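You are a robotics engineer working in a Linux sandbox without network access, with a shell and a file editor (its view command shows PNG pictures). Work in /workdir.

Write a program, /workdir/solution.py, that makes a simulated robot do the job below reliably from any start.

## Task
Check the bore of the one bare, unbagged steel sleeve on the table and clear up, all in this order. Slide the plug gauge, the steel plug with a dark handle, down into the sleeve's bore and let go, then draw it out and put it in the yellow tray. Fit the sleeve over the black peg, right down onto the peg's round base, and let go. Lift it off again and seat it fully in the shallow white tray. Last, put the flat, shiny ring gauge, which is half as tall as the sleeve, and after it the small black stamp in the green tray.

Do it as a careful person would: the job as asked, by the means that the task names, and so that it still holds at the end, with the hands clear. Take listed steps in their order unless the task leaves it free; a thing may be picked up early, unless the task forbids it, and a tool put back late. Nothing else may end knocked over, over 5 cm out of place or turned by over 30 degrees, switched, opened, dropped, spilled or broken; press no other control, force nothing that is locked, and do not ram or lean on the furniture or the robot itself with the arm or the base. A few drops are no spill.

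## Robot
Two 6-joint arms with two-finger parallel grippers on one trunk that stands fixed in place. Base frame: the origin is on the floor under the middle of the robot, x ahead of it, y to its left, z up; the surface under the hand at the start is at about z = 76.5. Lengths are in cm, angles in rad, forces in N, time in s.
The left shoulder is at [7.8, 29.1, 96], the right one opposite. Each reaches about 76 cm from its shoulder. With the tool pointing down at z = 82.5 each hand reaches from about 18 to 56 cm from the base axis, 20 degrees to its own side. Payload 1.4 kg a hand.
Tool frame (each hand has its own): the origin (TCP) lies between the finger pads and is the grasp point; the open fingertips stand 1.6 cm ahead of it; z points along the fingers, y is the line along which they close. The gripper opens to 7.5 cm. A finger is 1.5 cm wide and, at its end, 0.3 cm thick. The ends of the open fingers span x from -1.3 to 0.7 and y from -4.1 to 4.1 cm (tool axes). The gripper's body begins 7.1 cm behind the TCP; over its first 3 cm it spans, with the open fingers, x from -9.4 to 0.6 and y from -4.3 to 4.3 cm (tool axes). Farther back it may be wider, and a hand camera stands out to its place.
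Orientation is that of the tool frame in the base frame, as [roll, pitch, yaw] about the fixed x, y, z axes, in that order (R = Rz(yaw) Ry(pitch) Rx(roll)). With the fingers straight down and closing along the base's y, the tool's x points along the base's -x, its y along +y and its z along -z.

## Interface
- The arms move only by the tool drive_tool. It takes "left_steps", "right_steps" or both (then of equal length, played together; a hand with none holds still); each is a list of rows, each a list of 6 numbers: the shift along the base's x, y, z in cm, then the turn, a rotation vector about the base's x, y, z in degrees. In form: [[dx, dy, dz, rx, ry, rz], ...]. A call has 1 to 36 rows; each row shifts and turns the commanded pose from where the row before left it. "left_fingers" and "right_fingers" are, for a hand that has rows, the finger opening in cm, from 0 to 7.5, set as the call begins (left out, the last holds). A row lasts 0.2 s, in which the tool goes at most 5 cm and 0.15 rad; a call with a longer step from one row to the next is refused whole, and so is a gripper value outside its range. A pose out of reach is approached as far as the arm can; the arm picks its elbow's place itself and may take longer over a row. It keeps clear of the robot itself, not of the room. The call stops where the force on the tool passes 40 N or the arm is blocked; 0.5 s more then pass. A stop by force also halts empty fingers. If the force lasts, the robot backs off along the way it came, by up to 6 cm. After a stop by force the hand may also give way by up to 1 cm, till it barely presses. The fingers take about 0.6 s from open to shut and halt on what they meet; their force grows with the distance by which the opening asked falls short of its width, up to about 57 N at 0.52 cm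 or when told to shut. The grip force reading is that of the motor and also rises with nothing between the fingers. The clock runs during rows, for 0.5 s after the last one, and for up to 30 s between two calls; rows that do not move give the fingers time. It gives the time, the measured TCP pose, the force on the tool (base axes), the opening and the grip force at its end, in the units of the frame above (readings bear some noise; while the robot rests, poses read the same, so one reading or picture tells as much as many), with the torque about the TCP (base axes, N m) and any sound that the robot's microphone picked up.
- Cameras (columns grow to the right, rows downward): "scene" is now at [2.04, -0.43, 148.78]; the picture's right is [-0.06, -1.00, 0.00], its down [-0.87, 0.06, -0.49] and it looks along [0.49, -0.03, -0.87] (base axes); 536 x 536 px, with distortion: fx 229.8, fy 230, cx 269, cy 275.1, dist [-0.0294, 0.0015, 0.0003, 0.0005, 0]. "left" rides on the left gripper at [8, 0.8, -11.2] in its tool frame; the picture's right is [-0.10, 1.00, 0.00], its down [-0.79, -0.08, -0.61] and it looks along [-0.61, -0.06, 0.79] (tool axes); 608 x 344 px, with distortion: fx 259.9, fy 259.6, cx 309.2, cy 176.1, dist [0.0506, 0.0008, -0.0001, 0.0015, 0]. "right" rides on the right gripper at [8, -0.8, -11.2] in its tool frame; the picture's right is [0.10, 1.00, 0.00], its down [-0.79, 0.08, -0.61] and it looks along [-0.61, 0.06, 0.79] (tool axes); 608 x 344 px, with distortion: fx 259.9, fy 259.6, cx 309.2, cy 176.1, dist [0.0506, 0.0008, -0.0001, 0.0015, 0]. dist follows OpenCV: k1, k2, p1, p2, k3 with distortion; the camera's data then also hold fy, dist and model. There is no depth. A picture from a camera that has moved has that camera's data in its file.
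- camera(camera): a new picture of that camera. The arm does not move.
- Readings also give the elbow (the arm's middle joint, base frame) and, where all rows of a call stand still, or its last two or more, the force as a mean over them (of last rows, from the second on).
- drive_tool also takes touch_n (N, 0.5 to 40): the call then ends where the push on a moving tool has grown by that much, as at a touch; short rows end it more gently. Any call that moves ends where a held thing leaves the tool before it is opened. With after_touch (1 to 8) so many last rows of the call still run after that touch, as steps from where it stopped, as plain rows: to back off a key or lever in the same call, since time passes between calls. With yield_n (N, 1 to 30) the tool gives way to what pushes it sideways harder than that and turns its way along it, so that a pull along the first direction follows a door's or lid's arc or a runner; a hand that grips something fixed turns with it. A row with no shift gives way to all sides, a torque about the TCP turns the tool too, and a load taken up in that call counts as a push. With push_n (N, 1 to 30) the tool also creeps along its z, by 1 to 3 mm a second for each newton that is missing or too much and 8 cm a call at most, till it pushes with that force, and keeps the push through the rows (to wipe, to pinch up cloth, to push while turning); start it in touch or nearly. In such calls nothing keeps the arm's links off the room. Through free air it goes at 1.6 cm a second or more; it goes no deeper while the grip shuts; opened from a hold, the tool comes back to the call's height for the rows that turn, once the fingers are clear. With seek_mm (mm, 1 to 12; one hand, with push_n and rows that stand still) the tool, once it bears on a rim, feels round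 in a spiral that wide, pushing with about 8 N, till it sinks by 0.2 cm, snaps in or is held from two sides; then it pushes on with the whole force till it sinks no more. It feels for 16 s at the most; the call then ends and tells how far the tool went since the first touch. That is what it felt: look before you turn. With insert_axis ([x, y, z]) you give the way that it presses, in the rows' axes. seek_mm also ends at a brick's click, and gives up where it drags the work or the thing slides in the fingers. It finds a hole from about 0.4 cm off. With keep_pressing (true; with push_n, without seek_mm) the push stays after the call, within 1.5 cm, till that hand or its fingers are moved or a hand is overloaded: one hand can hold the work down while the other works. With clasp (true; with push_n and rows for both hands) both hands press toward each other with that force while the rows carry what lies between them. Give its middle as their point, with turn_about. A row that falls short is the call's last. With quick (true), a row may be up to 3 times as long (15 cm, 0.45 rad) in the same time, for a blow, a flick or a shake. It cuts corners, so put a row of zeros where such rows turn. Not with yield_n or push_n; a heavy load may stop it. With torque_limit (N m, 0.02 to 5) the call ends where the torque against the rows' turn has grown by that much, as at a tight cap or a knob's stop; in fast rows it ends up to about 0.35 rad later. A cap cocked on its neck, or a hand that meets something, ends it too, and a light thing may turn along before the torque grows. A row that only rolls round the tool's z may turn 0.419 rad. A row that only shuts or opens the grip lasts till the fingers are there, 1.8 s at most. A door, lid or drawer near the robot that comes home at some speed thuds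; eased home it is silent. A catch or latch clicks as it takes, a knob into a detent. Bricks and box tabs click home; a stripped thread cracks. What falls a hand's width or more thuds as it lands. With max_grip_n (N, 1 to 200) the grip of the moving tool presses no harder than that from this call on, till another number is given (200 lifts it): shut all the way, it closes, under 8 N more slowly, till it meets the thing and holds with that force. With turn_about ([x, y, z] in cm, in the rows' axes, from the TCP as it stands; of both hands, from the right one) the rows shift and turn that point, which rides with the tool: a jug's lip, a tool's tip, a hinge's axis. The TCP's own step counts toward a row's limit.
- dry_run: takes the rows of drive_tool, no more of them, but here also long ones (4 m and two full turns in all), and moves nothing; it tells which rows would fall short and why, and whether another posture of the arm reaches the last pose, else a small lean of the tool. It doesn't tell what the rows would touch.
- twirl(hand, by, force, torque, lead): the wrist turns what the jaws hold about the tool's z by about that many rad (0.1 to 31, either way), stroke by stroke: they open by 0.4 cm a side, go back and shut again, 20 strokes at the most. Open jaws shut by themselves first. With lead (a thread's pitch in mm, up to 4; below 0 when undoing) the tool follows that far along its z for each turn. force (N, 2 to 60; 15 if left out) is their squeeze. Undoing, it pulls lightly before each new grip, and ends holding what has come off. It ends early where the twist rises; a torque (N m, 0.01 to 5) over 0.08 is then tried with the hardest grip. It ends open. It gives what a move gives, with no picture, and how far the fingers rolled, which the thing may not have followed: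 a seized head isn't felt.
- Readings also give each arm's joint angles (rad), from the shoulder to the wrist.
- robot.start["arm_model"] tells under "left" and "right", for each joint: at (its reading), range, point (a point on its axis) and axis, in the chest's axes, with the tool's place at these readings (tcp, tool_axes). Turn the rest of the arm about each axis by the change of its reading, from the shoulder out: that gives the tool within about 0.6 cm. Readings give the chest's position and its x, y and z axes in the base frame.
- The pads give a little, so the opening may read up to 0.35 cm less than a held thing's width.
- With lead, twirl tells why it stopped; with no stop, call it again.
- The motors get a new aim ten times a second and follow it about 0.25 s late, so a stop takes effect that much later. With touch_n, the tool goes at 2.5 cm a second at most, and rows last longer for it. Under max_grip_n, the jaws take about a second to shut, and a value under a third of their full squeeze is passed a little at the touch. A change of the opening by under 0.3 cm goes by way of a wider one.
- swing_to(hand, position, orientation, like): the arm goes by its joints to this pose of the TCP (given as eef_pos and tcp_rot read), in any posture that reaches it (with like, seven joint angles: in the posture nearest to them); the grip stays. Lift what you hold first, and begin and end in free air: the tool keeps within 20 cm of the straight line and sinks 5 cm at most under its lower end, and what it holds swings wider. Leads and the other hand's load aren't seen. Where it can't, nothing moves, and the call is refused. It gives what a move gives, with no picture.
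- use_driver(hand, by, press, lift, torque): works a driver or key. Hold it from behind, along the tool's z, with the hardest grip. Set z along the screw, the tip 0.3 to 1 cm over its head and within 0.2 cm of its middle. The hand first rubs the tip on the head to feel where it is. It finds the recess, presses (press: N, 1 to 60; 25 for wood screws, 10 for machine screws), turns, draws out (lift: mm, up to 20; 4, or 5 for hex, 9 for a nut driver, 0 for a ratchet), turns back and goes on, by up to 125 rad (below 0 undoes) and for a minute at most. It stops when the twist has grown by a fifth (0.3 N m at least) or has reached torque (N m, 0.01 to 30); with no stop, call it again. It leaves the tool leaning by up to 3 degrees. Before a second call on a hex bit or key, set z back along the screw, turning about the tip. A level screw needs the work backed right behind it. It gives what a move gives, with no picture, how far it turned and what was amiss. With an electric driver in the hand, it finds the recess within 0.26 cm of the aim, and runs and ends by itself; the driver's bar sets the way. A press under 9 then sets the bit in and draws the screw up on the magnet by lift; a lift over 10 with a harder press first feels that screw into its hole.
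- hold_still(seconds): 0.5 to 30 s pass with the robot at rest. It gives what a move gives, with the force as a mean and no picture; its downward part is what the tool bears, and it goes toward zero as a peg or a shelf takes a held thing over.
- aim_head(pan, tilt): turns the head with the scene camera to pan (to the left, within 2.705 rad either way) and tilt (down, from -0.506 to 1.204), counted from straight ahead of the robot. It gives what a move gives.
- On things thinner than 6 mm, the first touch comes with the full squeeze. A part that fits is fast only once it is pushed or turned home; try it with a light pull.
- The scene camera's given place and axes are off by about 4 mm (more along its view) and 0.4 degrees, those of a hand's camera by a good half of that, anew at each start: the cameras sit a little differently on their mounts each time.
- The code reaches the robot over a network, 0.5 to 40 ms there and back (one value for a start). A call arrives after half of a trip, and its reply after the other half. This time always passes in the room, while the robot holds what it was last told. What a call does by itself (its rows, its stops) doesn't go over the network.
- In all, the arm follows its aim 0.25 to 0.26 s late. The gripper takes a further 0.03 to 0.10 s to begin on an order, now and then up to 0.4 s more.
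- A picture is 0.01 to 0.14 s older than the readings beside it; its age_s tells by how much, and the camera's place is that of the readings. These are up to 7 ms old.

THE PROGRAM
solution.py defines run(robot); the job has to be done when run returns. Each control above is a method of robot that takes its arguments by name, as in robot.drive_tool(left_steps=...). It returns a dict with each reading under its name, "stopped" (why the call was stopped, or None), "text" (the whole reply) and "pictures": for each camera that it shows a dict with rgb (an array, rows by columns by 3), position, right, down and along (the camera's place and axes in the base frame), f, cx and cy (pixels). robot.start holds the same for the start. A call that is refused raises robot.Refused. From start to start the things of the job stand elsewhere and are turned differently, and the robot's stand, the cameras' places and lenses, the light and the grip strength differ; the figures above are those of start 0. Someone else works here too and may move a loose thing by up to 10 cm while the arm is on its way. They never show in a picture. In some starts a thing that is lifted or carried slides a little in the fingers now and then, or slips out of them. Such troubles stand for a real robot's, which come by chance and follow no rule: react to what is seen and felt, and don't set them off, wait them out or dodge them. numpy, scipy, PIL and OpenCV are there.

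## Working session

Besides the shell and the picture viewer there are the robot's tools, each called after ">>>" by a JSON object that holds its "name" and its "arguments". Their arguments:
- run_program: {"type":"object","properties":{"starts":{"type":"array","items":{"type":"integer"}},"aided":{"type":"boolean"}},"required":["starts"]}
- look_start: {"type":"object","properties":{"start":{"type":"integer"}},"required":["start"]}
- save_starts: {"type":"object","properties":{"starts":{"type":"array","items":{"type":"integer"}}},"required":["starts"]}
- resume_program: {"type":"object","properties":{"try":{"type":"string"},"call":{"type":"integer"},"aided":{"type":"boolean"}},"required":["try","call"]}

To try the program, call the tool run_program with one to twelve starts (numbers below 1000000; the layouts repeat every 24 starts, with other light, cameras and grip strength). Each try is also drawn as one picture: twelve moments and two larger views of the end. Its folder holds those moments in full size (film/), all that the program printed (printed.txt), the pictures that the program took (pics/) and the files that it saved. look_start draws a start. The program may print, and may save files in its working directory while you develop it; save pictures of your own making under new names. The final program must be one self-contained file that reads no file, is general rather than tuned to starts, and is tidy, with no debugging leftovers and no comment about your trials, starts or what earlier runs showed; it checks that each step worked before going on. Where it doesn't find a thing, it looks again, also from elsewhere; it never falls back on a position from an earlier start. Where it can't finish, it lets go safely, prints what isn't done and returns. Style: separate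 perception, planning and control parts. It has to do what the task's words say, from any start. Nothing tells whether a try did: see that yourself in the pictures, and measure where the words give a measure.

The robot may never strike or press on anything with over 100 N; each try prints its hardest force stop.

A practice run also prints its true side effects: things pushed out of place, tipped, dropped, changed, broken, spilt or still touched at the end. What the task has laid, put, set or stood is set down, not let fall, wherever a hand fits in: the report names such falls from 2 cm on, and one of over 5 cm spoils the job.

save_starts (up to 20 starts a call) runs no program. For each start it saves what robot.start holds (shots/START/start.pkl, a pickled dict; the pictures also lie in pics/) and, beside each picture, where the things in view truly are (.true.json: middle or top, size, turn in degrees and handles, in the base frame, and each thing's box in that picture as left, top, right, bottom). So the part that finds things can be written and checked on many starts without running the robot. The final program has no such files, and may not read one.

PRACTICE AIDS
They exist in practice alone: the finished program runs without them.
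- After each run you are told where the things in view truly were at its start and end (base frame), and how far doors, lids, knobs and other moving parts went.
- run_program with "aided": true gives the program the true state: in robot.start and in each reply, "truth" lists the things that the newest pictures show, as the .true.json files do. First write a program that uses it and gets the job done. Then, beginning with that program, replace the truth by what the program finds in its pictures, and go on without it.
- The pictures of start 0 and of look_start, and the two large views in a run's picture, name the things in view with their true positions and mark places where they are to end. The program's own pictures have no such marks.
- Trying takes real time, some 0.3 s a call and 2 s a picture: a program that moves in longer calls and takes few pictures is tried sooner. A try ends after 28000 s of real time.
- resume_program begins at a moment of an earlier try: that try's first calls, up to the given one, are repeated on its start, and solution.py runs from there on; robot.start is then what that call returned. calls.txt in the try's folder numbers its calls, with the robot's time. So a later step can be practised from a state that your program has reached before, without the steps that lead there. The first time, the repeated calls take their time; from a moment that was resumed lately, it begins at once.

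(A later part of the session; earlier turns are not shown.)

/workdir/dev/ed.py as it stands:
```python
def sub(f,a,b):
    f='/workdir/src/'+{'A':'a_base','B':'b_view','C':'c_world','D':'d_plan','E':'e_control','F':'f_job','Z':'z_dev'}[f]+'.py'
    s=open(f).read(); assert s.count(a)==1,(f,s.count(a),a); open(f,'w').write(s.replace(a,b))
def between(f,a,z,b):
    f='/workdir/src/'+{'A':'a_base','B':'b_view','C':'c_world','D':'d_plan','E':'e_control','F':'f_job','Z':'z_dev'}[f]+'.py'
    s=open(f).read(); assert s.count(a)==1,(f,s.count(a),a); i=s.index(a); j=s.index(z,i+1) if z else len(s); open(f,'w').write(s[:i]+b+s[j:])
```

```bash
cd /workdir; ls; ls dev; wc -l src/*.py; cat dev/build.sh dev/ap.sh dev/sm.sh
```

```text
dev
pics
runs
shots
solution.py
src
start0
view
__pycache__
ap.sh
bg1.py
build.sh
c1.py
cal1.py
cal2.py
cal3.py
cal4.py
cf1.py
cf1_0.pkl
cf1_1.pkl
crop.py
dims.pkl
drop.py
dv.py
ed.py
ed1.py
ev1.py
ev1_0.log
ev1_0.pkl
ev1_1.log
ev1_1.pkl
ev2.py
fg.py
fg2.py
fr.py
k1.py
k2.py
kin0.py
lay.py
lk.py
mm.py
mont.py
mont2.py
mv.py
old
ov.py
p1.py
p2.py
p3.py
poses.pkl
res.py
rp.py
sc1.py
sc1_0.pkl
sc1_12.pkl
sc2.py
sc3.py
sc4.py
sc5.py
sc5_0.pkl
sc5_1.pkl
sc6.py
sm.sh
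sol.py
st1.pkl
st1.py
st2.py
st3.py
sv.py
t1.py
t10.py
t11.py
t12.py
t13.py
t2.py
t3.py
t4.py
t5.py
t6.py
t7.py
t8.py
t9.py
tr.py
x1.py
x2.py
xl.py
zm.py
  328 src/a_base.py
  244 src/b_view.py
  491 src/c_world.py
  236 src/d_plan.py
  201 src/e_control.py
  394 src/f_job.py
   69 src/z_dev.py
 1963 total
#!/bin/bash
cd /workdir; cat src/[a-z]_*.py > dev/sol.py; [ "$1" = s ] && cp dev/sol.py solution.py; true
#!/bin/bash
# apply an edit script and rebuild
cd /workdir/dev; python -c "
import sys;sys.path.insert(0,'.')
from ed import *
exec(open('$1').read())" && ./build.sh $2
#!/bin/bash
cd /workdir; for r in runs/$1_*; do echo "== $r"; grep -E "PRINT|FOLLOW|RELOCK|blocked|  !|wiggle|enter|rock|seated|Trace|Error|end |search .* True (True|False)|search .* False False" $r/dev.txt | sed -E 's/ +/ /g; s/ -?0\. -?0\. -?0\. -?0\. \]/]/' | cut -c1-130 | awk '{ if ($2=="enter"||$2=="wiggle"||$2=="seated"||$2=="rock") printf "%s%s ", substr($2,1,1),$3; else if ($2=="FOLLOW") printf "%s F:%s ", $1, substr($0,index($0,$3)); else if ($2=="search") printf "%s S:%s%s ", $1,$3,($NF=="True"?"+":"-"); else print "\n" $0}' | grep -v '^$' | head -${2:-24}; done
```

```bash
cd /workdir; cat src/a_base.py
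```

```text
"""Check a steel sleeve's bore with plug gauge and peg, then clear the bench.

Lengths are in cm and angles in rad. A pose is a 4 x 4 matrix in the base frame.
The file has five parts: geometry, perception, planning, control and the job itself.
"""
from contextlib import suppress
from dataclasses import dataclass

import cv2
import numpy as np
from scipy.spatial import ConvexHull
from scipy.spatial.transform import Rotation

TABLE = 76.5
UP = np.array([0.0, 0.0, 1.0])
DEG = np.pi / 180
OPEN = 7.5
HANDS = ("left", "right")


class Trouble(Exception):
    """A step did not work out; it may be tried again."""


class Unfound(Trouble):
    """A thing does not show from anywhere."""


class Lost(Trouble):
    """A step cannot go on before the hand has set down what it holds."""


# ======================================================================================
# Geometry
# ======================================================================================

def unit(v):
    return v / np.maximum(np.linalg.norm(v, axis=-1, keepdims=True), 1e-12)


def turn(rotvec):
    rotvec = np.asarray(rotvec, float)
    return Rotation.from_rotvec(rotvec.reshape(-1, 3)).as_matrix().reshape(rotvec.shape + (3,))


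def spin(axis, angles):
    return turn(np.multiply.outer(angles, axis))


def rotvec_of(matrix):
    return Rotation.from_matrix(matrix.reshape(-1, 3, 3)).as_rotvec().reshape(matrix.shape[:-1])


def angle_about(u, v, axis):
    return np.arctan2(np.cross(u, v) @ axis, (u * v).sum(-1) - (u @ axis) * (v @ axis))


def wrap(angle):
    return (angle + np.pi) % (2 * np.pi) - np.pi


def pose(place=(0, 0, 0), axes=np.eye(3)):
    """One pose, or a stack of them."""
    place, axes = np.asarray(place, float), np.asarray(axes, float)
    out = np.zeros(np.broadcast_shapes(place.shape[:-1], axes.shape[:-2]) + (4, 4))
    out[..., :3, :3], out[..., :3, 3], out[..., 3, 3] = axes, place, 1
    return out


def inverse(T):
    back = np.swapaxes(T[..., :3, :3], -1, -2)
    return pose(-(back @ T[..., :3, 3:])[..., 0], back)


def apply(T, points):
    return points @ np.swapaxes(T[..., :3, :3], -1, -2) + T[..., None, :3, 3]


def nudged(T, twist):
    """T shifted by twist[:3] and turned about its own origin by twist[3:]."""
    twist = np.asarray(twist, float)
    return pose(T[..., :3, 3] + twist[..., :3], turn(twist[..., 3:]) @ T[..., :3, :3])


def twist_between(start, end):
    swing = rotvec_of(end[..., :3, :3] @ np.swapaxes(start[..., :3, :3], -1, -2))
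    return np.concatenate([end[..., :3, 3] - start[..., :3, 3], swing], -1)


def raised(T, height):
    return pose(T[..., :3, 3] + np.multiply.outer(height, UP), T[..., :3, :3])


def standing(x, y, yaw=0.0, z=TABLE):
    return pose([x, y, z], spin(UP, yaw))


def lean_of(T):
    return np.arccos(np.clip(T[..., 2, 2], -1, 1))


def uprighted(T):
    """T turned the shortest way till its z points up."""
    return pose(T[:3, 3], turn(unit(np.cross(T[:3, 2], UP)) * lean_of(T)) @ T[:3, :3])


def apart(a, b):
    """Level distance between two poses."""
    return np.linalg.norm(a[..., :2, 3] - b[..., :2, 3], axis=-1)


def box(xs, ys, zs):
    return np.array([[x, y, z] for x in xs for y in ys for z in zs], float)


def arc(radius, z, start=-np.pi, end=np.pi, count=12):
    a = start + (end - start) * (np.arange(count) + 0.5) / count
    return np.c_[radius * np.cos(a), radius * np.sin(a), np.full(count, z)]


def section(half_x, half_y, corner, z):
    """Outline of a level rectangle with round corners, a circle if all three sizes agree."""
    count = 13 if corner > 1.4 else 5
    rim = []
    for k, (sx, sy) in enumerate([(1, 1), (-1, 1), (-1, -1), (1, -1)]):
        a = (k + np.linspace(0, 1, count)) * np.pi / 2
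        rim.append(np.c_[sx * (half_x - corner) + corner * np.cos(a),
                         sy * (half_y - corner) + corner * np.sin(a), np.full(count, z)])
    return np.concatenate(rim)


def disc(radius, z):
    return radius, radius, radius, z


class Solid:
    """A convex solid with sample points along its edges; it may be hollow and open above a height."""

    def __init__(self, corners, paint=None, spacing=0.5, hollow=np.inf):
        corners = np.unique(np.round(corners, 6), axis=0)
        hull = ConvexHull(corners)
        self.corners, self.paint, self.hollow = corners, paint, hollow
        self.faces = np.unique(np.round(hull.equations, 5), axis=0)
        rows = []
        for face, (triangle, others) in enumerate(zip(hull.simplices, hull.neighbors)):
            for k, other in enumerate(others):
                one, two = hull.equations[face, :3], hull.equations[other, :3]
                if other < face or one @ two > 0.99999:
                    continue
                a, b = corners[np.delete(triangle, k)]
                count = max(1, round(np.linalg.norm(b - a) / spacing))
                rows += [[a + (b - a) * (i + 0.5) / count, unit(b - a), one, two] for i in range(count)]
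        self.points, self.tangents, self.side_a, self.side_b = np.array(rows).transpose(1, 0, 2)
        self.sharp = (self.side_a * self.side_b).sum(1) < np.cos(50 * DEG)

    def span(self, eye, points, grow):
        """Where the rays from eye (0) through points (1) enter and leave the grown solid."""
        height = self.faces[:, :3] @ eye + self.faces[:, 3] - grow
        slope = (points - eye) @ self.faces[:, :3].T
        at = -height / np.where(np.abs(slope) < 1e-9, 1e-9, slope)
        return np.where(slope < 0, at, 0).max(1), np.where(slope >= 0, at, np.inf).min(1)

    def gap(self, points):
        return (points @ self.faces[:, :3].T + self.faces[:, 3]).max(-1)

    def covers(self, eye, points, margin):
        """Which points an eye sees in line with the solid, and which of them lie behind its surface."""
        enter, leave = self.span(eye, points, np.where(self.faces[:, 2] > 0.9, -0.1, margin))
        in_line, within = enter < leave, (enter < leave) & (leave > 1) & (points[:, 2] > self.hollow)
        within[within] = self.gap(eye + enter[within, None] * (points[within] - eye) - 0.3 * UP) < -0.25
        return in_line, in_line & (enter < 1) & ~within


class Shape:
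    """A thing made of stacked convex parts; the origin is the middle of its foot.

    parts: (paint, sections) each, a section being (half x, half y, corner radius, z).
    rings: (radius, z) of the edges that show through the mouth of its bore, the mouth first.
    shading: points that look light, then sets of points that look darker; if it is round, as seen from +x.
    shade: the most that the darker points have of the light ones' brightness.
    floor: height of the inner floor if it is a tray.
    crisp: how well its edges show, next to those of the other things.
    falls: ways in which it may lean or lie after a fall, as turns about x and y in degrees.
    """
    FACES = turn(np.array([(0, 0, 0), (90, 0, 0), (-90, 0, 0), (0, 90, 0), (0, -90, 0)]) * DEG)

    def __init__(self, parts, rings=(), shading=None, shade=0.85, floor=None, crisp=1.0, falls=()):
        self.parts = [np.array(sections, float) for _, sections in parts]
        hollow = (floor or (rings[-1][1] if rings else np.inf)) - 0.2
        self.solids = [Solid(np.concatenate([section(*s) for s in sections]), paint, 0.8 if floor else 0.5, hollow)
                       for paint, sections in parts]
        self.rings, self.shading, self.shade, self.floor, self.crisp = rings, shading, shade, floor, crisp
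        sections = np.concatenate(self.parts)
        self.half, self.height = sections[:, :2].max(0), sections[:, 3].max()
        self.round = self.half[0] == self.half[1]
        self.hull = np.concatenate([np.zeros((1, 3))] + [section(*s)[::2] for s in sections])
        self.falls = [self.rested(turn(np.r_[fall, 0] * DEG)) for fall in falls]

    def rested(self, axes):
        """Its pose with these axes on a floor, its middle over the origin."""
        middle = axes[:, 2] * self.height / 2
        return pose([-middle[0], -middle[1], -(self.hull @ axes[2]).min()], axes)

    def rest(self, place):
        """How it is set down from a pose: upright if it is round, else on the face that is lowest."""
        return self.rested(self.FACES[0 if self.round else (self.FACES[:, 2] @ place[2, :3]).argmax()])

    def toppled(self, place):
        return self.height > 2 * self.half[0] and lean_of(place) > 30 * DEG

    def gap(self, points):
        """About how far points in its own axes are from it; of a tray, from its wall."""
        x, y, z = np.moveaxis(points, -1, 0)
        gaps = []
        for sections in self.parts:
            half_x, half_y, corner = (np.interp(z, sections[:, 3], sections[:, k]) for k in range(3))
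            dx, dy = np.abs(x) - half_x + corner, np.abs(y) - half_y + corner
            side = np.hypot(np.maximum(dx, 0), np.maximum(dy, 0)) + np.minimum(np.maximum(dx, dy), 0) - corner
            side = np.abs(side + 0.1) - 0.1 if self.floor else side
            gaps.append(np.maximum(side, np.maximum(z - sections[-1, 3], sections[0, 3] - z)))
        return np.min(gaps, axis=0)


SHAPES = {
    "peg": Shape([("dark", [disc(4.97, 0), disc(4.97, 1.1), disc(4.87, 1.2)]),
                  ("grey", [disc(2.25, 1.23), disc(2.26, 4.97), disc(1.8, 5.8)])]),
    "yellow tray": Shape([("yellow", [(8.6, 5.1, 0.3, 0), (9.5, 6.0, 1.2, 3.45)])], floor=0.4),
    "green tray": Shape([("green", [(8.6, 5.1, 0.3, 0), (9.5, 6.0, 1.2, 3.45)])], floor=0.4),
    "white tray": Shape([("grey", [(8.25, 4.25, 0.3, 0), (9.0, 5.0, 1.1, 1.87)])], floor=0.35),
    "stamp": Shape([("grey", [(2.88, 1.38, 0.2, 0.35), (2.88, 1.38, 0.2, 1.78)]),
                    ("dark", [(2.42, 1.0, 0.38, 2.1), (2.58, 1.17, 0.55, 2.5), (2.58, 1.17, 0.55, 6.25),
                              (2.42, 1.0, 0.38, 6.63), (2.14, 0.73, 0.11, 6.8)])],
                   shading=(section(4.6, 3.1, 1.4, 0), *(box([x], (-0.5, 0.5), (3, 4.5, 6)) for x in (-1.9, 1.9))),
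                   shade=0.56, crisp=0.78, falls=[(90, 0), (0, 90), (60, 0), (15, 0)]),
    "ring": Shape([("grey", [disc(3.1, 0), disc(3.1, 1.83)])], rings=[(1.46, 1.83)],
                  shading=(arc(2.3, 1.83, count=20), arc(1.46, 1.0, 2.3, 4.0)), falls=[(12, 0), (35, 0)]),
    "sleeve": Shape([("grey", [disc(3.38, 0), disc(3.38, 3.3), disc(3.28, 3.42)])],
                    rings=[(3.28, 3.42), (2.32, 2.15)],
                    shading=(arc(3.1, 3.3), arc(2.3, 1.3, 1.85, 4.45), arc(0.8, 2.2)), falls=[(12, 0), (35, 0)]),
    "plug": Shape([("grey", [disc(2.22, 0), disc(2.29, 0.3), disc(2.29, 2.6)]),
                   ("dark", [disc(1.05, 2.9), disc(1.05, 10.85)])],
                  shading=(arc(1.75, 2.6, -2.0, 2.0), box([0], [0], np.linspace(5, 10, 8))), shade=0.42,
                  falls=[(12, 0), (40, 0), (68, 0), (95, 0)]),
}

# One finger in tool axes, with y counted outward from its pad.
FINGER_WAIST = np.array([[0.5, 0, -1.0], [0.5, 0.75, -1.0], [-3.1, 0.1, -1.0], [-3.1, 0.75, -1.0]])
FINGER_TIP = np.r_[FINGER_WAIST, box((-0.7, 0.5), (0, 0.28), [1.6])]
FINGER_ROOT = np.r_[FINGER_WAIST, box((-7.3, 0.5), [2.5], [-5.3]), box((-9.1, 0.5), (0, 2.6), [-7.1])]
FINGERS = {side: [Solid(part * [1, side, 1], "dark", 0.3) for part in (FINGER_TIP, FINGER_ROOT)] for side in (-1, 1)}
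PADS = np.array([[0.4, 0, 1.5], [-0.6, 0, 1.5], [0, 0, 0], [0.4, 0, -1.0], [-3.0, 0, -1.0]])
PALM = Solid(box((-9.4, 0.6), (-5.2, 5.2), (-12.0, -6.3)), spacing=1.0)
LENS = Solid(box((6.3, 10.0), (-2.3, 2.3), (-13.2, -9.7)), spacing=1.0)
PLATE = Solid(box((-7.0, 16.5), (-40.5, 40.5), (86.5, 89.5)), spacing=99)


def hand_solids(tool, opening):
    """The gripper and its camera as (solid, pose) pairs."""
    fingers = [(solid, tool @ pose([0, side * opening / 2, 0])) for side in FINGERS for solid in FINGERS[side]]
    return fingers + [(PALM, tool), (LENS, tool)]


class Chain:
    """Kinematics of one arm: yaw, three parallel pitch joints, wrist yaw and roll."""

    def __init__(self, model, chest):
        ranges = np.array(model["range"])
        moving = ranges[:, 1] > ranges[:, 0]
        self.ranges, self.rest = ranges[moving], np.array(model["at"])[moving]
        self.points = apply(chest, np.array(model["point"])[moving])
        self.axes = unit(np.array(model["axis"])[moving] @ chest[:3, :3].T)
        self.tool = chest @ pose(model["tcp"], Rotation.from_matrix(np.array(model["tool_axes"]).T).as_matrix())
        self.wrist = self.points[4] + self.axes[4] * ((self.points[5] - self.points[4]) @ self.axes[4])
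        self.foot = self.points[0]
        self.upper, self.fore = np.diff(self.points[1:4], axis=0)
        self.bend = angle_about(self.upper, self.fore, self.axes[2])

    def links(self, joints):
        """How each link has moved from the model's posture."""
        moves = [np.eye(4)]
        for k, (point, axis) in enumerate(zip(self.points, self.axes)):
            R = spin(axis, joints[..., k] - self.rest[k])
            moves.append(moves[-1] @ pose(point - R @ point, R))
        return moves[1:]

    def tool_at(self, joints):
        return self.links(joints)[-1] @ self.tool

    def solve(self, tools):
        """Joint angles for tool poses, and the length that the arm has to spare there."""
        P, A = self.points, self.axes
        moved = tools.reshape(-1, 4, 4) @ inverse(self.tool)
        wrist = apply(moved, self.wrist[None])[:, 0]
        swing = angle_about(self.wrist - P[0], wrist - P[0], A[0])
        back = spin(A[0], -swing)
        rest, wrist = back @ moved[:, :3, :3], P[0] + (back @ (wrist - P[0])[..., None])[..., 0]
        roll_axis = rest @ A[5]
        sense = np.sign(np.cross(A[4], A[5]) @ A[1])
        yaw = sense * (np.arcsin(np.clip(roll_axis @ A[1], -1, 1)) - np.arcsin(A[5] @ A[1]))
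        pitch = angle_about(spin(A[4], yaw) @ A[5], roll_axis, A[1])
        roll = rotvec_of(np.swapaxes(spin(A[1], pitch) @ spin(A[4], yaw), 1, 2) @ rest) @ A[5]
        span = wrist + spin(A[1], pitch) @ (P[3] - self.wrist) - P[1]
        a, b, c = np.linalg.norm(self.upper), np.linalg.norm(self.fore), np.linalg.norm(span, axis=1)
        elbow = np.arccos(np.clip((c * c - a * a - b * b) / (2 * a * b), -1, 1)) - self.bend
        shoulder = angle_about(self.upper + spin(A[2], elbow) @ self.fore, span, A[1])
        joints = self.rest + np.c_[swing, shoulder, elbow, pitch - shoulder - elbow, yaw, roll]
        middle, stack = self.ranges.mean(1), tools.shape[:-2]
        return (middle + wrap(joints - middle)).reshape(stack + (6,)), (a + b - c).reshape(stack)

    def room(self, joints):
        """The least angle to a joint's limit."""
        return np.minimum(joints - self.ranges[:, 0], self.ranges[:, 1] - joints).min(-1)

    def within(self, joints):
        """The nearest joint angles that keep off the limits, and off a straight elbow."""
        low, high = (self.ranges + [0.05, -0.05]).T
        low[2] = self.rest[2] - self.bend + 0.23
        return np.clip(joints, low, high)

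    def solids(self, joints):
        """Rough boxes round the links, for what they hide from a camera."""
        links = self.links(joints)
        ends = [apply(links[k], self.points[k][None])[0] for k in (0, 2, 3, 4)]
        ends.append(apply(links[5] @ self.tool, np.array([[-4.3, 0, -8.0]]))[0])
        across = links[0][:3, :3] @ self.axes[1]
        cube = box(*[(-1, 1)] * 3) @ np.array([across, np.cross(UP, across), UP])
        ends = [end + size * cube for end, size in zip(ends, (2.2, 3.0, 3.2, 3.2, 3.2))]
        return [(Solid(np.r_[a, b], spacing=99), np.eye(4)) for a, b in zip(ends, ends[1:])]
```

```bash
cd /workdir; cat src/b_view.py
```

```text
# ======================================================================================
# Perception: edges of known shapes in one picture
# ======================================================================================

CONTRAST = {"grey": 10.0, "dark": 25.0, "yellow": 25.0, "green": 12.0}
BLURS = np.array([0.7, 1.0, 1.5, 2.2, 3.2, 4.5, 6.0])


def sample(image, pixels):
    """Bilinear look-up of any array of pixel places."""
    flat = pixels.reshape(-1, 2).astype(np.float32)
    count = len(flat)
    flat = np.concatenate([flat, np.zeros((1024 - count % 1024, 2), np.float32)]).reshape(-1, 1024, 2)
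    values = cv2.remap(image, flat, None, cv2.INTER_LINEAR, borderMode=cv2.BORDER_CONSTANT)
    return values.reshape((-1,) + image.shape[2:])[:count].reshape(pixels.shape[:-1] + image.shape[2:])


def camera_pose(picture):
    axes = np.array([picture["right"], picture["down"], picture["along"]], float).T
    return pose(picture["position"], Rotation.from_matrix(axes).as_matrix())


class View:
    """A picture, its lens, the camera's given and estimated poses, and the robot's parts in the way."""

    def __init__(self, source, picture):
        self.source, self.lens = source, picture
        self.camera = self.given = camera_pose(picture)
        self.size = np.array(picture["rgb"].shape[1::-1])
        red, green, blue = cv2.split(picture["rgb"].astype(np.float32))
        grey, yellow, leafy = (red + green + blue) / 3, np.minimum(red, green) - blue, green - np.maximum(red, blue)
        tint = 1.5 * np.maximum(np.maximum(yellow - 22, leafy - 5), 0)
        self.paint = {"grey": grey - tint, "dark": -grey - tint, "yellow": yellow, "green": leafy}
        self.arms, self.slopes = [], {}

    @property
    def eye(self):
        return self.camera[:3, 3]

    def scale(self, point):
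        """Pixels to the centimetre at a point."""
        return self.lens["f"] / np.linalg.norm(point - self.eye)

    def pixels(self, seen):
        """Pixels of points given in camera axes."""
        depth = np.maximum(seen[..., 2], 0.5)
        x, y = np.clip(seen[..., 0] / depth, -2, 2), np.clip(seen[..., 1] / depth, -2, 2)
        k1, k2, p1, p2, k3 = self.lens.get("dist", np.zeros(5))
        r2 = x * x + y * y
        gain = 1 + r2 * (k1 + r2 * (k2 + r2 * k3))
        u = x * gain + 2 * p1 * x * y + p2 * (r2 + 2 * x * x)
        v = y * gain + p1 * (r2 + 2 * y * y) + 2 * p2 * x * y
        return np.stack([self.lens["f"] * u + self.lens["cx"],
                         self.lens.get("fy", self.lens["f"]) * v + self.lens["cy"]], -1)

    def blur_at(self, point):
        """The blur in pixels at which a thing's edges are compared with the picture."""
        return 0.7 if self.source == "scene" else max(1.0, 0.08 * self.scale(point))

    def project(self, points):
        return self.pixels(apply(inverse(self.camera), points))

    def shows(self, points, blockers=(), dark=False):
        """Which points lie in the frame and clear of the blockers' (solid, pose) pairs.

        Dark points do not show against a dark blocker behind them either.
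        """
        seen = apply(inverse(self.camera), points)
        at = self.pixels(seen)
        keep = (seen[:, 2] > 3) & (at > 3).all(1) & (at < self.size - 4).all(1)
        for solid, place in blockers:
            if keep.any():
                back, margin = inverse(place), min(2.5 / self.scale(place[:3, 3]), 0.6)
                in_line, hidden = solid.covers(apply(back, self.eye[None])[0], apply(back, points), margin)
                keep &= ~(hidden | (in_line & dark & (solid.paint == "dark")))
        return keep

    def slope(self, paint, blur):
        """Gradient of a paint, scaled so that a sharp step reads as its height."""
        blur = BLURS[np.abs(BLURS - blur).argmin()]
        if (paint, blur) not in self.slopes:
            smooth = cv2.GaussianBlur(self.paint[paint], (0, 0), blur)
            gain = np.sqrt(2 * np.pi * (blur ** 2 + 1)) / 8
            self.slopes[paint, blur] = cv2.merge([cv2.Sobel(smooth, -1, 1, 0, scale=gain),
                                                  cv2.Sobel(smooth, -1, 0, 1, scale=gain)])
        return self.slopes[paint, blur]


@dataclass
class Contour:
    """Visible edge points of a thing in its own axes, with their outward normals in the picture.

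    The weights give each paint the same say; they would add up to 1 if nothing were hidden.
    """
    points: np.ndarray
    normals: np.ndarray
    paints: np.ndarray
    weights: np.ndarray

    def __len__(self):
        return len(self.points)

    @property
    def share(self):
        return self.weights.sum()

    def only(self, which):
        return Contour(self.points[which], self.normals[which], self.paints[which], self.weights[which])

    def gradients(self, view, pixels, blur):
        """The picture's step across and along each edge, in units of its paint's contrast.

        The points run along the last axis but one. Steel may be lighter or darker than what
        is behind it; the other paints must fall off outward.
        """
        across, along = np.zeros((2,) + pixels.shape[:-1], np.float32)
        for paint in np.unique(self.paints):
            which = self.paints == paint
            slope = sample(view.slope(paint, blur), pixels[..., which, :]) / CONTRAST[paint]
            nx, ny = self.normals[which].T
            step = -(slope[..., 0] * nx + slope[..., 1] * ny)
            across[..., which] = np.abs(step) if paint == "grey" else step
            along[..., which] = np.abs(slope[..., 0] * ny - slope[..., 1] * nx)
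        return across, along

    def agreement(self, view, pixels, blur):
        """Up to 1: how far the picture has edges of the right way at these pixels."""
        across, along = self.gradients(view, pixels, blur)
        return np.maximum((across - along) / (np.abs(across) + along + 1), -0.2) @ self.weights / self.share

    def nearest_edges(self, view, pixels, reach):
        """Distance along each normal to the likeliest edge nearby, and how far to trust it."""
        steps = np.arange(-reach - 0.5, reach + 0.51, 0.5)
        across, along = self.gradients(view, pixels + steps[:, None, None] * self.normals, 0.7)
        strength = across * (across > 0.8 * along)
        before, middle, after = strength[:-2], strength[1:-1], strength[2:]
        peaks = np.where((middle >= before) & (middle > after) & (before > 0) & (after > 0), middle, 0)
        best = (np.sqrt(peaks) * np.exp(-0.5 * (steps[1:-1, None] / (0.7 * reach)) ** 2)).argmax(0)
        low, top, high, found = (a[best, np.arange(len(best))] for a in (before, middle, after, peaks))
        offset = steps[1:-1][best] + 0.25 * (high - low) / np.maximum(2 * top - low - high, 1e-6)
        return np.where(found > 0, offset, 0), found ** 2 / (found ** 2 + 1)


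def ring_edges(rings, eye):
    """Edges inside a bore that show through its mouth."""
    for radius, z in rings:
        mouth, top = rings[0]
        points, outward = arc(radius, z, count=40), arc(1, 0, count=40)
        exits = points + (eye - points) * (top - z) / max(eye[2] - z, 1e-3)
        seen = (np.linalg.norm(exits[:, :2], axis=1) < mouth + (0.01 if z == top else -0.12)) & (eye[2] > top)
        yield points[seen], np.cross(UP, outward[seen]), outward[seen], np.full(seen.sum(), "grey")


def solid_edges(solid, others, eye):
    """Outline of a solid, for steel also its front creases, where its thing leaves them in sight."""
    sight = eye - solid.points
    front_a, front_b = (solid.side_a * sight).sum(1) > 0, (solid.side_b * sight).sum(1) > 0
    seen = (front_a != front_b) | (front_a & front_b & solid.sharp & (solid.paint == "grey"))
    for other in others:
        enter, leave = other.span(eye, solid.points[seen], 0.02)
        seen[seen] = ~((enter < leave) & ((enter < 1) | (other.paint == solid.paint)))
    outward = solid.side_a[seen] + solid.side_b[seen]
    return solid.points[seen], solid.tangents[seen], outward, np.full(seen.sum(), solid.paint)


def contour_of(view, solids, rings, at, blockers=()):
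    """What the view should show of solids at a pose."""
    eye = apply(inverse(at), view.eye[None])[0]
    edges = [solid_edges(solid, [s for s in solids if s is not solid], eye) for solid in solids]
    points, tangents, outward, paints = map(np.concatenate, zip(*edges, *ring_edges(rings, eye)))
    keep = view.shows(apply(at, points), blockers, paints == "dark")
    here, ahead, out = (view.project(apply(at, (points + 0.02 * step)[keep])) for step in (0, tangents, outward))
    normals = unit(ahead - here)[:, ::-1] * [1, -1]
    normals *= np.where((normals * (out - here)).sum(1) < 0, -1, 1)[:, None]
    _, kind, counts = np.unique(paints, return_inverse=True, return_counts=True)
    return Contour(points[keep], normals, paints[keep], 1 / (len(counts) * counts[kind[keep]]))


def shading_of(view, shape, places, blockers=()):
    """From 0 to 1 for each pose: seen from afar, is the thing lighter and darker where it should be?"""
    if shape.shading is None or view.source != "scene":
        return np.ones(len(places))
    eye = apply(inverse(places[0]), view.eye[None])[0]
    facing = places @ pose(axes=spin(UP, shape.round * np.arctan2(eye[1], eye[0])))
    levels = []
    for points in shape.shading:
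        points = points[view.shows(apply(facing[0], points), blockers)]
        if len(points) < 3:
            return np.full(len(places), 0.7)
        levels.append(sample(view.paint["grey"], view.project(apply(facing, points))))
    light = levels[0].mean(1) - (2.0 * levels[0].std(1) if len(shape.rings) == 1 else 0)
    dark = np.max([level.mean(1) for level in levels[1:]], axis=0)
    return np.clip(1 + (shape.shade - dark / np.maximum(light, 1)) / 0.15, 0, 1)


def table_spots(step):
    return np.mgrid[-10:80:step, -75:75:step].transpose(1, 2, 0)


def on_table(spots, height=0.0):
    return np.insert(spots, 2, TABLE + height, axis=-1)


def front_edge(view, blockers, behind):
    """The table's edge as normal and offset: the clearest line between the robot and some spots behind it."""
    spots = table_spots(0.5)
    top = cv2.GaussianBlur(sample(view.lens["rgb"].astype(np.float32), view.project(on_table(spots))), (0, 0), 1.5)
    slopes, spots = np.stack(np.gradient(top, axis=(0, 1)), -1).reshape(-1, 3, 2), spots.reshape(-1, 2)
    shown, lines = view.shows(on_table(spots), blockers), []
    for normal in arc(1, 0, -np.pi / 2, np.pi / 2, 120)[:, :2]:
        offsets = spots @ normal
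        near = shown & (offsets > 0) & (offsets < (behind @ normal).min() - 4)
        across, along = (np.linalg.norm(slopes[near] @ way, axis=1) for way in (normal, normal[::-1] * [1, -1]))
        votes = np.bincount(offsets[near].astype(int), np.maximum(across - 2 * along, 0) / (across + along + 4), 1)
        lines.append((votes.max(), normal, votes.argmax() + 0.5))
    return max(lines, key=lambda line: line[0])[1:]


def scan(view, shape, rest, spots, step, blockers, count=5):
    """The likeliest poses of a thing that rests in a given way on one of the spots."""
    upright, size = lean_of(rest) < 0.1, np.abs(apply(rest, shape.hull)[:, :2]).max()
    turns = [0.0] if upright and shape.round else np.arange(0, np.pi * (2 - upright), min(1.5 * step / size, 0.35))
    tiles = np.floor(spots / (0.14 * (view.eye[2] - TABLE) + 1))
    scores, places = [np.zeros(0)], [np.zeros((0, 4, 4))]
    for tile in np.unique(tiles, axis=0):
        inside = spots[(tiles == tile).all(1)]
        inside = np.r_[inside.mean(0)[None], inside]
        for angle in turns:
            stack = pose(on_table(inside), spin(UP, angle)) @ rest
            contour = contour_of(view, shape.solids, shape.rings, stack[0])
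            if contour.share > 0.4:
                pixels = view.project(apply(stack, contour.points))
                score = contour.agreement(view, pixels, 0.55 * step * view.scale(stack[0, :3, 3]))
                scores.append(score * (0.5 + 0.5 * shading_of(view, shape, stack)))
                places.append(stack)
    scores, places, best = np.concatenate(scores), np.concatenate(places), []
    while len(best) < count and scores.max(initial=0) > 0.1:
        place = places[scores.argmax()]
        scores[apart(places, place) < 2.5] = 0
        if contour_of(view, shape.solids, shape.rings, place, blockers).share > 0.4:
            best.append(place)
    return best
```

```bash
cd /workdir; sed -n 1,260p src/c_world.py
```

```text
# ======================================================================================
# Perception: one joint estimate of the arms, the cameras and the things
# ======================================================================================

def spread_of(shift, swing):
    return np.r_[np.broadcast_to(shift, 3), np.broadcast_to(swing, 3)]


SLACK = spread_of(0.13, 0.35 * DEG)
SEEN, SEEN_AFAR, FOUND_CLOSE, ASKEW = 0.35, 0.22, 0.43, 0.06
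SHIFTS = np.pad(np.mgrid[-1.5:1.5:25j, -1.5:1.5:25j].reshape(2, -1).T, ((0, 0), (0, 4)))
SLIDES, SWINGS = np.arange(-0.6, 6.1, 0.2), np.arange(-40, 41, 4) * DEG
FIXTURES = ["peg", "yellow tray", "green tray", "white tray"]
FITS = {"plug": ("sleeve", 0.0), "sleeve": ("peg", 1.2)}
FOUND = {"peg": 0.36, "yellow tray": 0.42, "green tray": 0.42, "white tray": 0.5,
         "stamp": 0.53, "ring": 0.38, "sleeve": 0.3, "plug": 0.28}


class Estimate:
    """A Gaussian over named blocks of numbers."""
    STEP = 1e-4

    def __init__(self):
        self.mean, self.cov, self.slots = np.zeros(0), np.zeros((0, 0)), {}

    def fade(self, key, spread, keep=0.0):
        """Let a block forget: wholly, so that it is zero with that spread, or but for a part."""
        if key not in self.slots:
            self.slots[key] = slice(len(self.mean), len(self.mean) + len(spread))
            self.mean, self.cov = np.pad(self.mean, (0, len(spread))), np.pad(self.cov, (0, len(spread)))
        slot = self.slots[key]
        self.mean[slot] *= keep
        self.cov[slot] *= keep
        self.cov[:, slot] *= keep
        self.loosen(key, spread * np.sqrt(1 - keep ** 2))

    def set(self, key, mean, spread):
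        self.fade(key, spread)
        self.mean[self.slots[key]] = mean

    def loosen(self, key, spread):
        """Add doubt: a spread for each number, or rows that each are one sigma of a joint change."""
        changes = np.diag(spread) if np.ndim(spread) == 1 else spread
        self.cov[self.slots[key], self.slots[key]] += changes.T @ changes

    def probes(self, state):
        """The state itself, then the state with each number changed a little."""
        return state + self.STEP * np.eye(len(state) + 1, len(state), -1)

    def updated(self, state, slope, miss, weight):
        """Mean and covariance after measurements that miss by so much at this state."""
        info = slope.T @ (slope * weight[:, None])
        cov = np.linalg.solve(np.eye(len(state)) + self.cov @ info, self.cov)
        return self.mean + cov @ slope.T @ (weight * (miss + slope @ (state - self.mean))), (cov + cov.T) / 2


@dataclass
class Thing:
    """Where a thing is kept: its pose in its host's axes (a hand, another thing or none)."""
    host: str
    anchor: np.ndarray
    missing: bool = False

    @property
    def askew(self):
        return lean_of(self.anchor) > 0.01


class World:
    """What is known of the arms and the things.

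    An arm's true pose differs from its reading by joint offsets, a shift of its base and
    some slack that changes as it moves; these are estimated along with the things' poses.
    """

    def __init__(self, start):
        chest = pose(start["chest position"], np.array(start["chest axes"]).T)
        self.chains = {hand: Chain(start["arm_model"][hand], chest) for hand in HANDS}
        self.reading, self.opening, self.looked_from = {}, {}, {}
        self.things, self.doubted, self.fallen = {}, [], set()
        self.inward, self.front, self.back = np.zeros(2), -np.inf, np.inf
        self.estimate, self.random = Estimate(), np.random.default_rng(0)
        self.read(start)
        self.mounts = {hand: inverse(self.reading[hand]) @ camera_pose(start["pictures"][hand]) for hand in HANDS}
        self.estimate.fade("scene", spread_of([0.3, 0.3, 0.5], 0.35 * DEG))
        for name in SHAPES:
            self.estimate.fade(name, np.zeros(6))
        for hand in HANDS:
            self.estimate.fade((hand, "offsets"), np.full(6, 2.2 * DEG))
            self.estimate.fade((hand, "base"), np.full(3, 2.5))
            self.estimate.fade((hand, "slack"), SLACK)
            self.estimate.fade((hand, "mount"), spread_of(0.25, 0.3 * DEG))
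            self.looked_from[hand] = self.joints(hand)
            probes = self.estimate.probes(self.estimate.mean)
            tips = self.tool(hand, probes)[:, :3, 3]
            slope = (tips[1:] - tips[0]).T / Estimate.STEP
            self.estimate.mean, self.estimate.cov = self.estimate.updated(probes[0], slope, np.zeros(3), np.ones(3))

    def read(self, reply):
        for hand in HANDS:
            axes = Rotation.from_euler("xyz", reply[f"{hand}_tcp_rot"]).as_matrix()
            self.reading[hand] = pose(reply[f"{hand}_eef_pos"], axes)
            self.opening[hand] = float(reply[f"{hand}_opening"])

    # Poses, for the best estimate or for a stack of states.

    def part(self, key, states):
        return (self.estimate.mean if states is None else states)[..., self.estimate.slots[key]]

    def joints(self, hand):
        return self.chains[hand].solve(self.reading[hand])[0]

    def tool(self, hand, states=None, joints=None):
        """The tool's true pose, now or when the joints read as given."""
        joints = self.joints(hand) if joints is None else joints
        tool = self.chains[hand].tool_at(joints + self.part((hand, "offsets"), states))
        return pose(self.part((hand, "base"), states)) @ nudged(tool, self.part((hand, "slack"), states))

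    def joints_for(self, hand, tools):
        """The joint readings that give true tool poses, and the length to spare."""
        tools = nudged(pose(-self.part((hand, "base"), None)) @ tools, -self.part((hand, "slack"), None))
        joints, spare = self.chains[hand].solve(tools)
        return joints - self.part((hand, "offsets"), None), spare

    def place(self, name, states=None):
        """The pose of a thing or a hand; with no name, that of the table's top."""
        if name is None:
            return standing(0, 0)
        if name in HANDS:
            return self.tool(name, states)
        thing = self.things[name]
        return self.place(thing.host, states) @ nudged(thing.anchor, self.part(name, states))

    def camera(self, view, states=None):
        if view.source == "scene":
            return view.given @ nudged(np.eye(4), self.part("scene", states))
        mount = nudged(self.mounts[view.source], self.part((view.source, "mount"), states))
        return self.tool(view.source, states) @ mount

    def put(self, name, place, shift=0.0, host=None):
        """Note anew where a thing is, give or take a shift."""
        self.things[name] = Thing(host, inverse(self.place(host)) @ place)
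        self.estimate.fade(name, np.zeros(6))
        self.estimate.loosen(name, self.play(name, shift))

    def centre(self, name, other):
        """Note that a standing thing has followed another that is fitted to it."""
        shift = (self.place(other) - self.place(name))[:3, 3] * [1, 1, 0]
        self.things[name].anchor[:3, 3] += shift @ self.place(self.things[name].host)[:3, :3]
        self.estimate.loosen(name, self.play(name, 0.15))

    def load(self, hand):
        return next((name for name, thing in self.things.items() if thing.host == hand), None)

    def grounded(self, name, floor=0.0):
        """The pose of a thing once it rests right below where it is, on a floor so high."""
        rest = SHAPES[name].rest(self.place(name))
        frame = uprighted(self.place(name) @ inverse(rest))
        return raised(frame, TABLE + floor - frame[2, 3]) @ rest

    def lose(self, name):
        """Note that a thing has fallen, and suppose it on the table below."""
        self.put(name, self.grounded(name), 1.0)
        self.things[name].missing = True
        self.fallen.add(name)

    def play(self, name, shift):
        """The ways in which a thing may have moved by about so much, as rows of twists.

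        In the fingers it mostly slides down, and it may swing about the line between the pads.
        """
        shape, thing = SHAPES[name], self.things[name]
        if thing.host in HANDS:
            down, swing = -self.tool(thing.host)[2, :3], np.array([0, 0.12, 0])
            return shift * np.r_[[np.r_[down, 0, 0, 0], np.r_[np.cross(swing, thing.anchor[:3, 3]), swing]],
                                 np.diag(spread_of(0.15, 0.02))]
        if thing.askew:
            swings = 0.15 * np.eye(3)
            return shift * np.r_[np.eye(3, 6), np.c_[np.cross(thing.anchor[:3, 2] * shape.height / 2, swings), swings]]
        return shift * np.diag([1, 1, 0.02, 0, 0, 0 if shape.round else 1 / shape.half[0]])

    # Matching the estimate with a picture.

    def blockers(self, view, name, state=None):
        """The solids that may hide a thing."""
        solids = [(PLATE, np.eye(4))] + view.arms
        for hand in HANDS if view.source == "scene" else [view.source]:
            solids += hand_solids(self.tool(hand, state), self.opening[hand])[:6 if view.source == "scene" else 5]
        for other, thing in self.things.items():
            if other != name and not thing.missing:
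                solids += [(solid, self.place(other, state)) for solid in SHAPES[other].solids]
        return solids

    def contour(self, view, name, state):
        view.camera, shape = self.camera(view, state), SHAPES[name]
        return contour_of(view, shape.solids, shape.rings, self.place(name, state), self.blockers(view, name, state))

    def score(self, view, name, state):
        """How well the picture bears out a thing's pose, and the share of it that is in sight."""
        contour, place = self.contour(view, name, state), self.place(name, state)
        if len(contour) < 10:
            return 0.0, 0.0
        edges = contour.agreement(view, view.project(apply(place, contour.points)), view.blur_at(place[:3, 3]))
        if self.things[name].host is None:
            edges *= 0.5 + 0.5 * shading_of(view, SHAPES[name], place[None], self.blockers(view, name, state))[0]
        return edges / SHAPES[name].crisp, contour.share

    def climb(self, view, names, state, basis, count):
        """Cross-entropy search for the state that best fits the edges; basis rows are one sigma long."""
        middle, cov = np.zeros(len(basis)), np.eye(len(basis))
        for stage in range(7):
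            offsets = self.random.multivariate_normal(middle, cov, count if stage == 0 else max(count // 4, 120))
            states = state + offsets @ basis
            back, tracks = inverse(self.camera(view, states)), []
            for name in names:
                contour = self.contour(view, name, state + middle @ basis)
                if len(contour) >= 10:
                    tracks.append((contour, view.pixels(apply(back @ self.place(name, states), contour.points))))
            if not tracks:
                break
            scatter = np.median(np.concatenate([pixels.std(0).max(1) for _, pixels in tracks]))
            scores = sum(len(c) * c.agreement(view, pixels, 0.5 * scatter) for c, pixels in tracks)
            best = offsets[np.argsort(-scores)[:14]]
            middle, cov = best.mean(0), 1.2 * np.cov(best.T) + 0.06 * cov
            if scatter < 1.2:
                break
        return state + middle @ basis

    def nudge(self, view, name, state, cov):
        """Search one thing's pose alone."""
        sizes, ways = np.linalg.eigh(cov)
        basis = np.zeros((6, len(state)))
        basis[:, self.estimate.slots[name]] = (ways * np.sqrt(np.maximum(sizes, 0))).T
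        return self.climb(view, [name], state, basis, 300)

    def refine(self, view, name, state, shift):
        play = self.play(name, shift)
        return self.nudge(view, name, state, play.T @ play)

    def marks(self, names):
        return [name for name in names if not self.things[name].missing and self.things[name].host not in HANDS]

    def lock_on(self, view, names):
        """Search the camera's pose, then that of each thing, as far as they are in doubt."""
        state, cov = self.estimate.mean, self.estimate.cov
        cameras = self.camera(view, self.estimate.probes(state))
        slope = twist_between(cameras[0], cameras[1:]).T / Estimate.STEP
        doubt = slope @ cov @ slope.T
        basis = np.linalg.solve(np.linalg.cholesky(doubt), slope @ cov)
        count, rounds = (3000, 6) if doubt[3:, 3:].trace() > (2 * DEG) ** 2 else (500, 3)
        tries = [self.climb(view, self.marks(names), state, 1.3 * basis, count) for _ in range(rounds)]
        state = max(tries, key=lambda tried: self.support(view, names, tried))
        for name in names:
            slot = self.estimate.slots[name]
            state = self.nudge(view, name, state, 2 * (cov - basis.T @ basis)[slot, slot])
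        return state

    def support(self, view, names, state):
```

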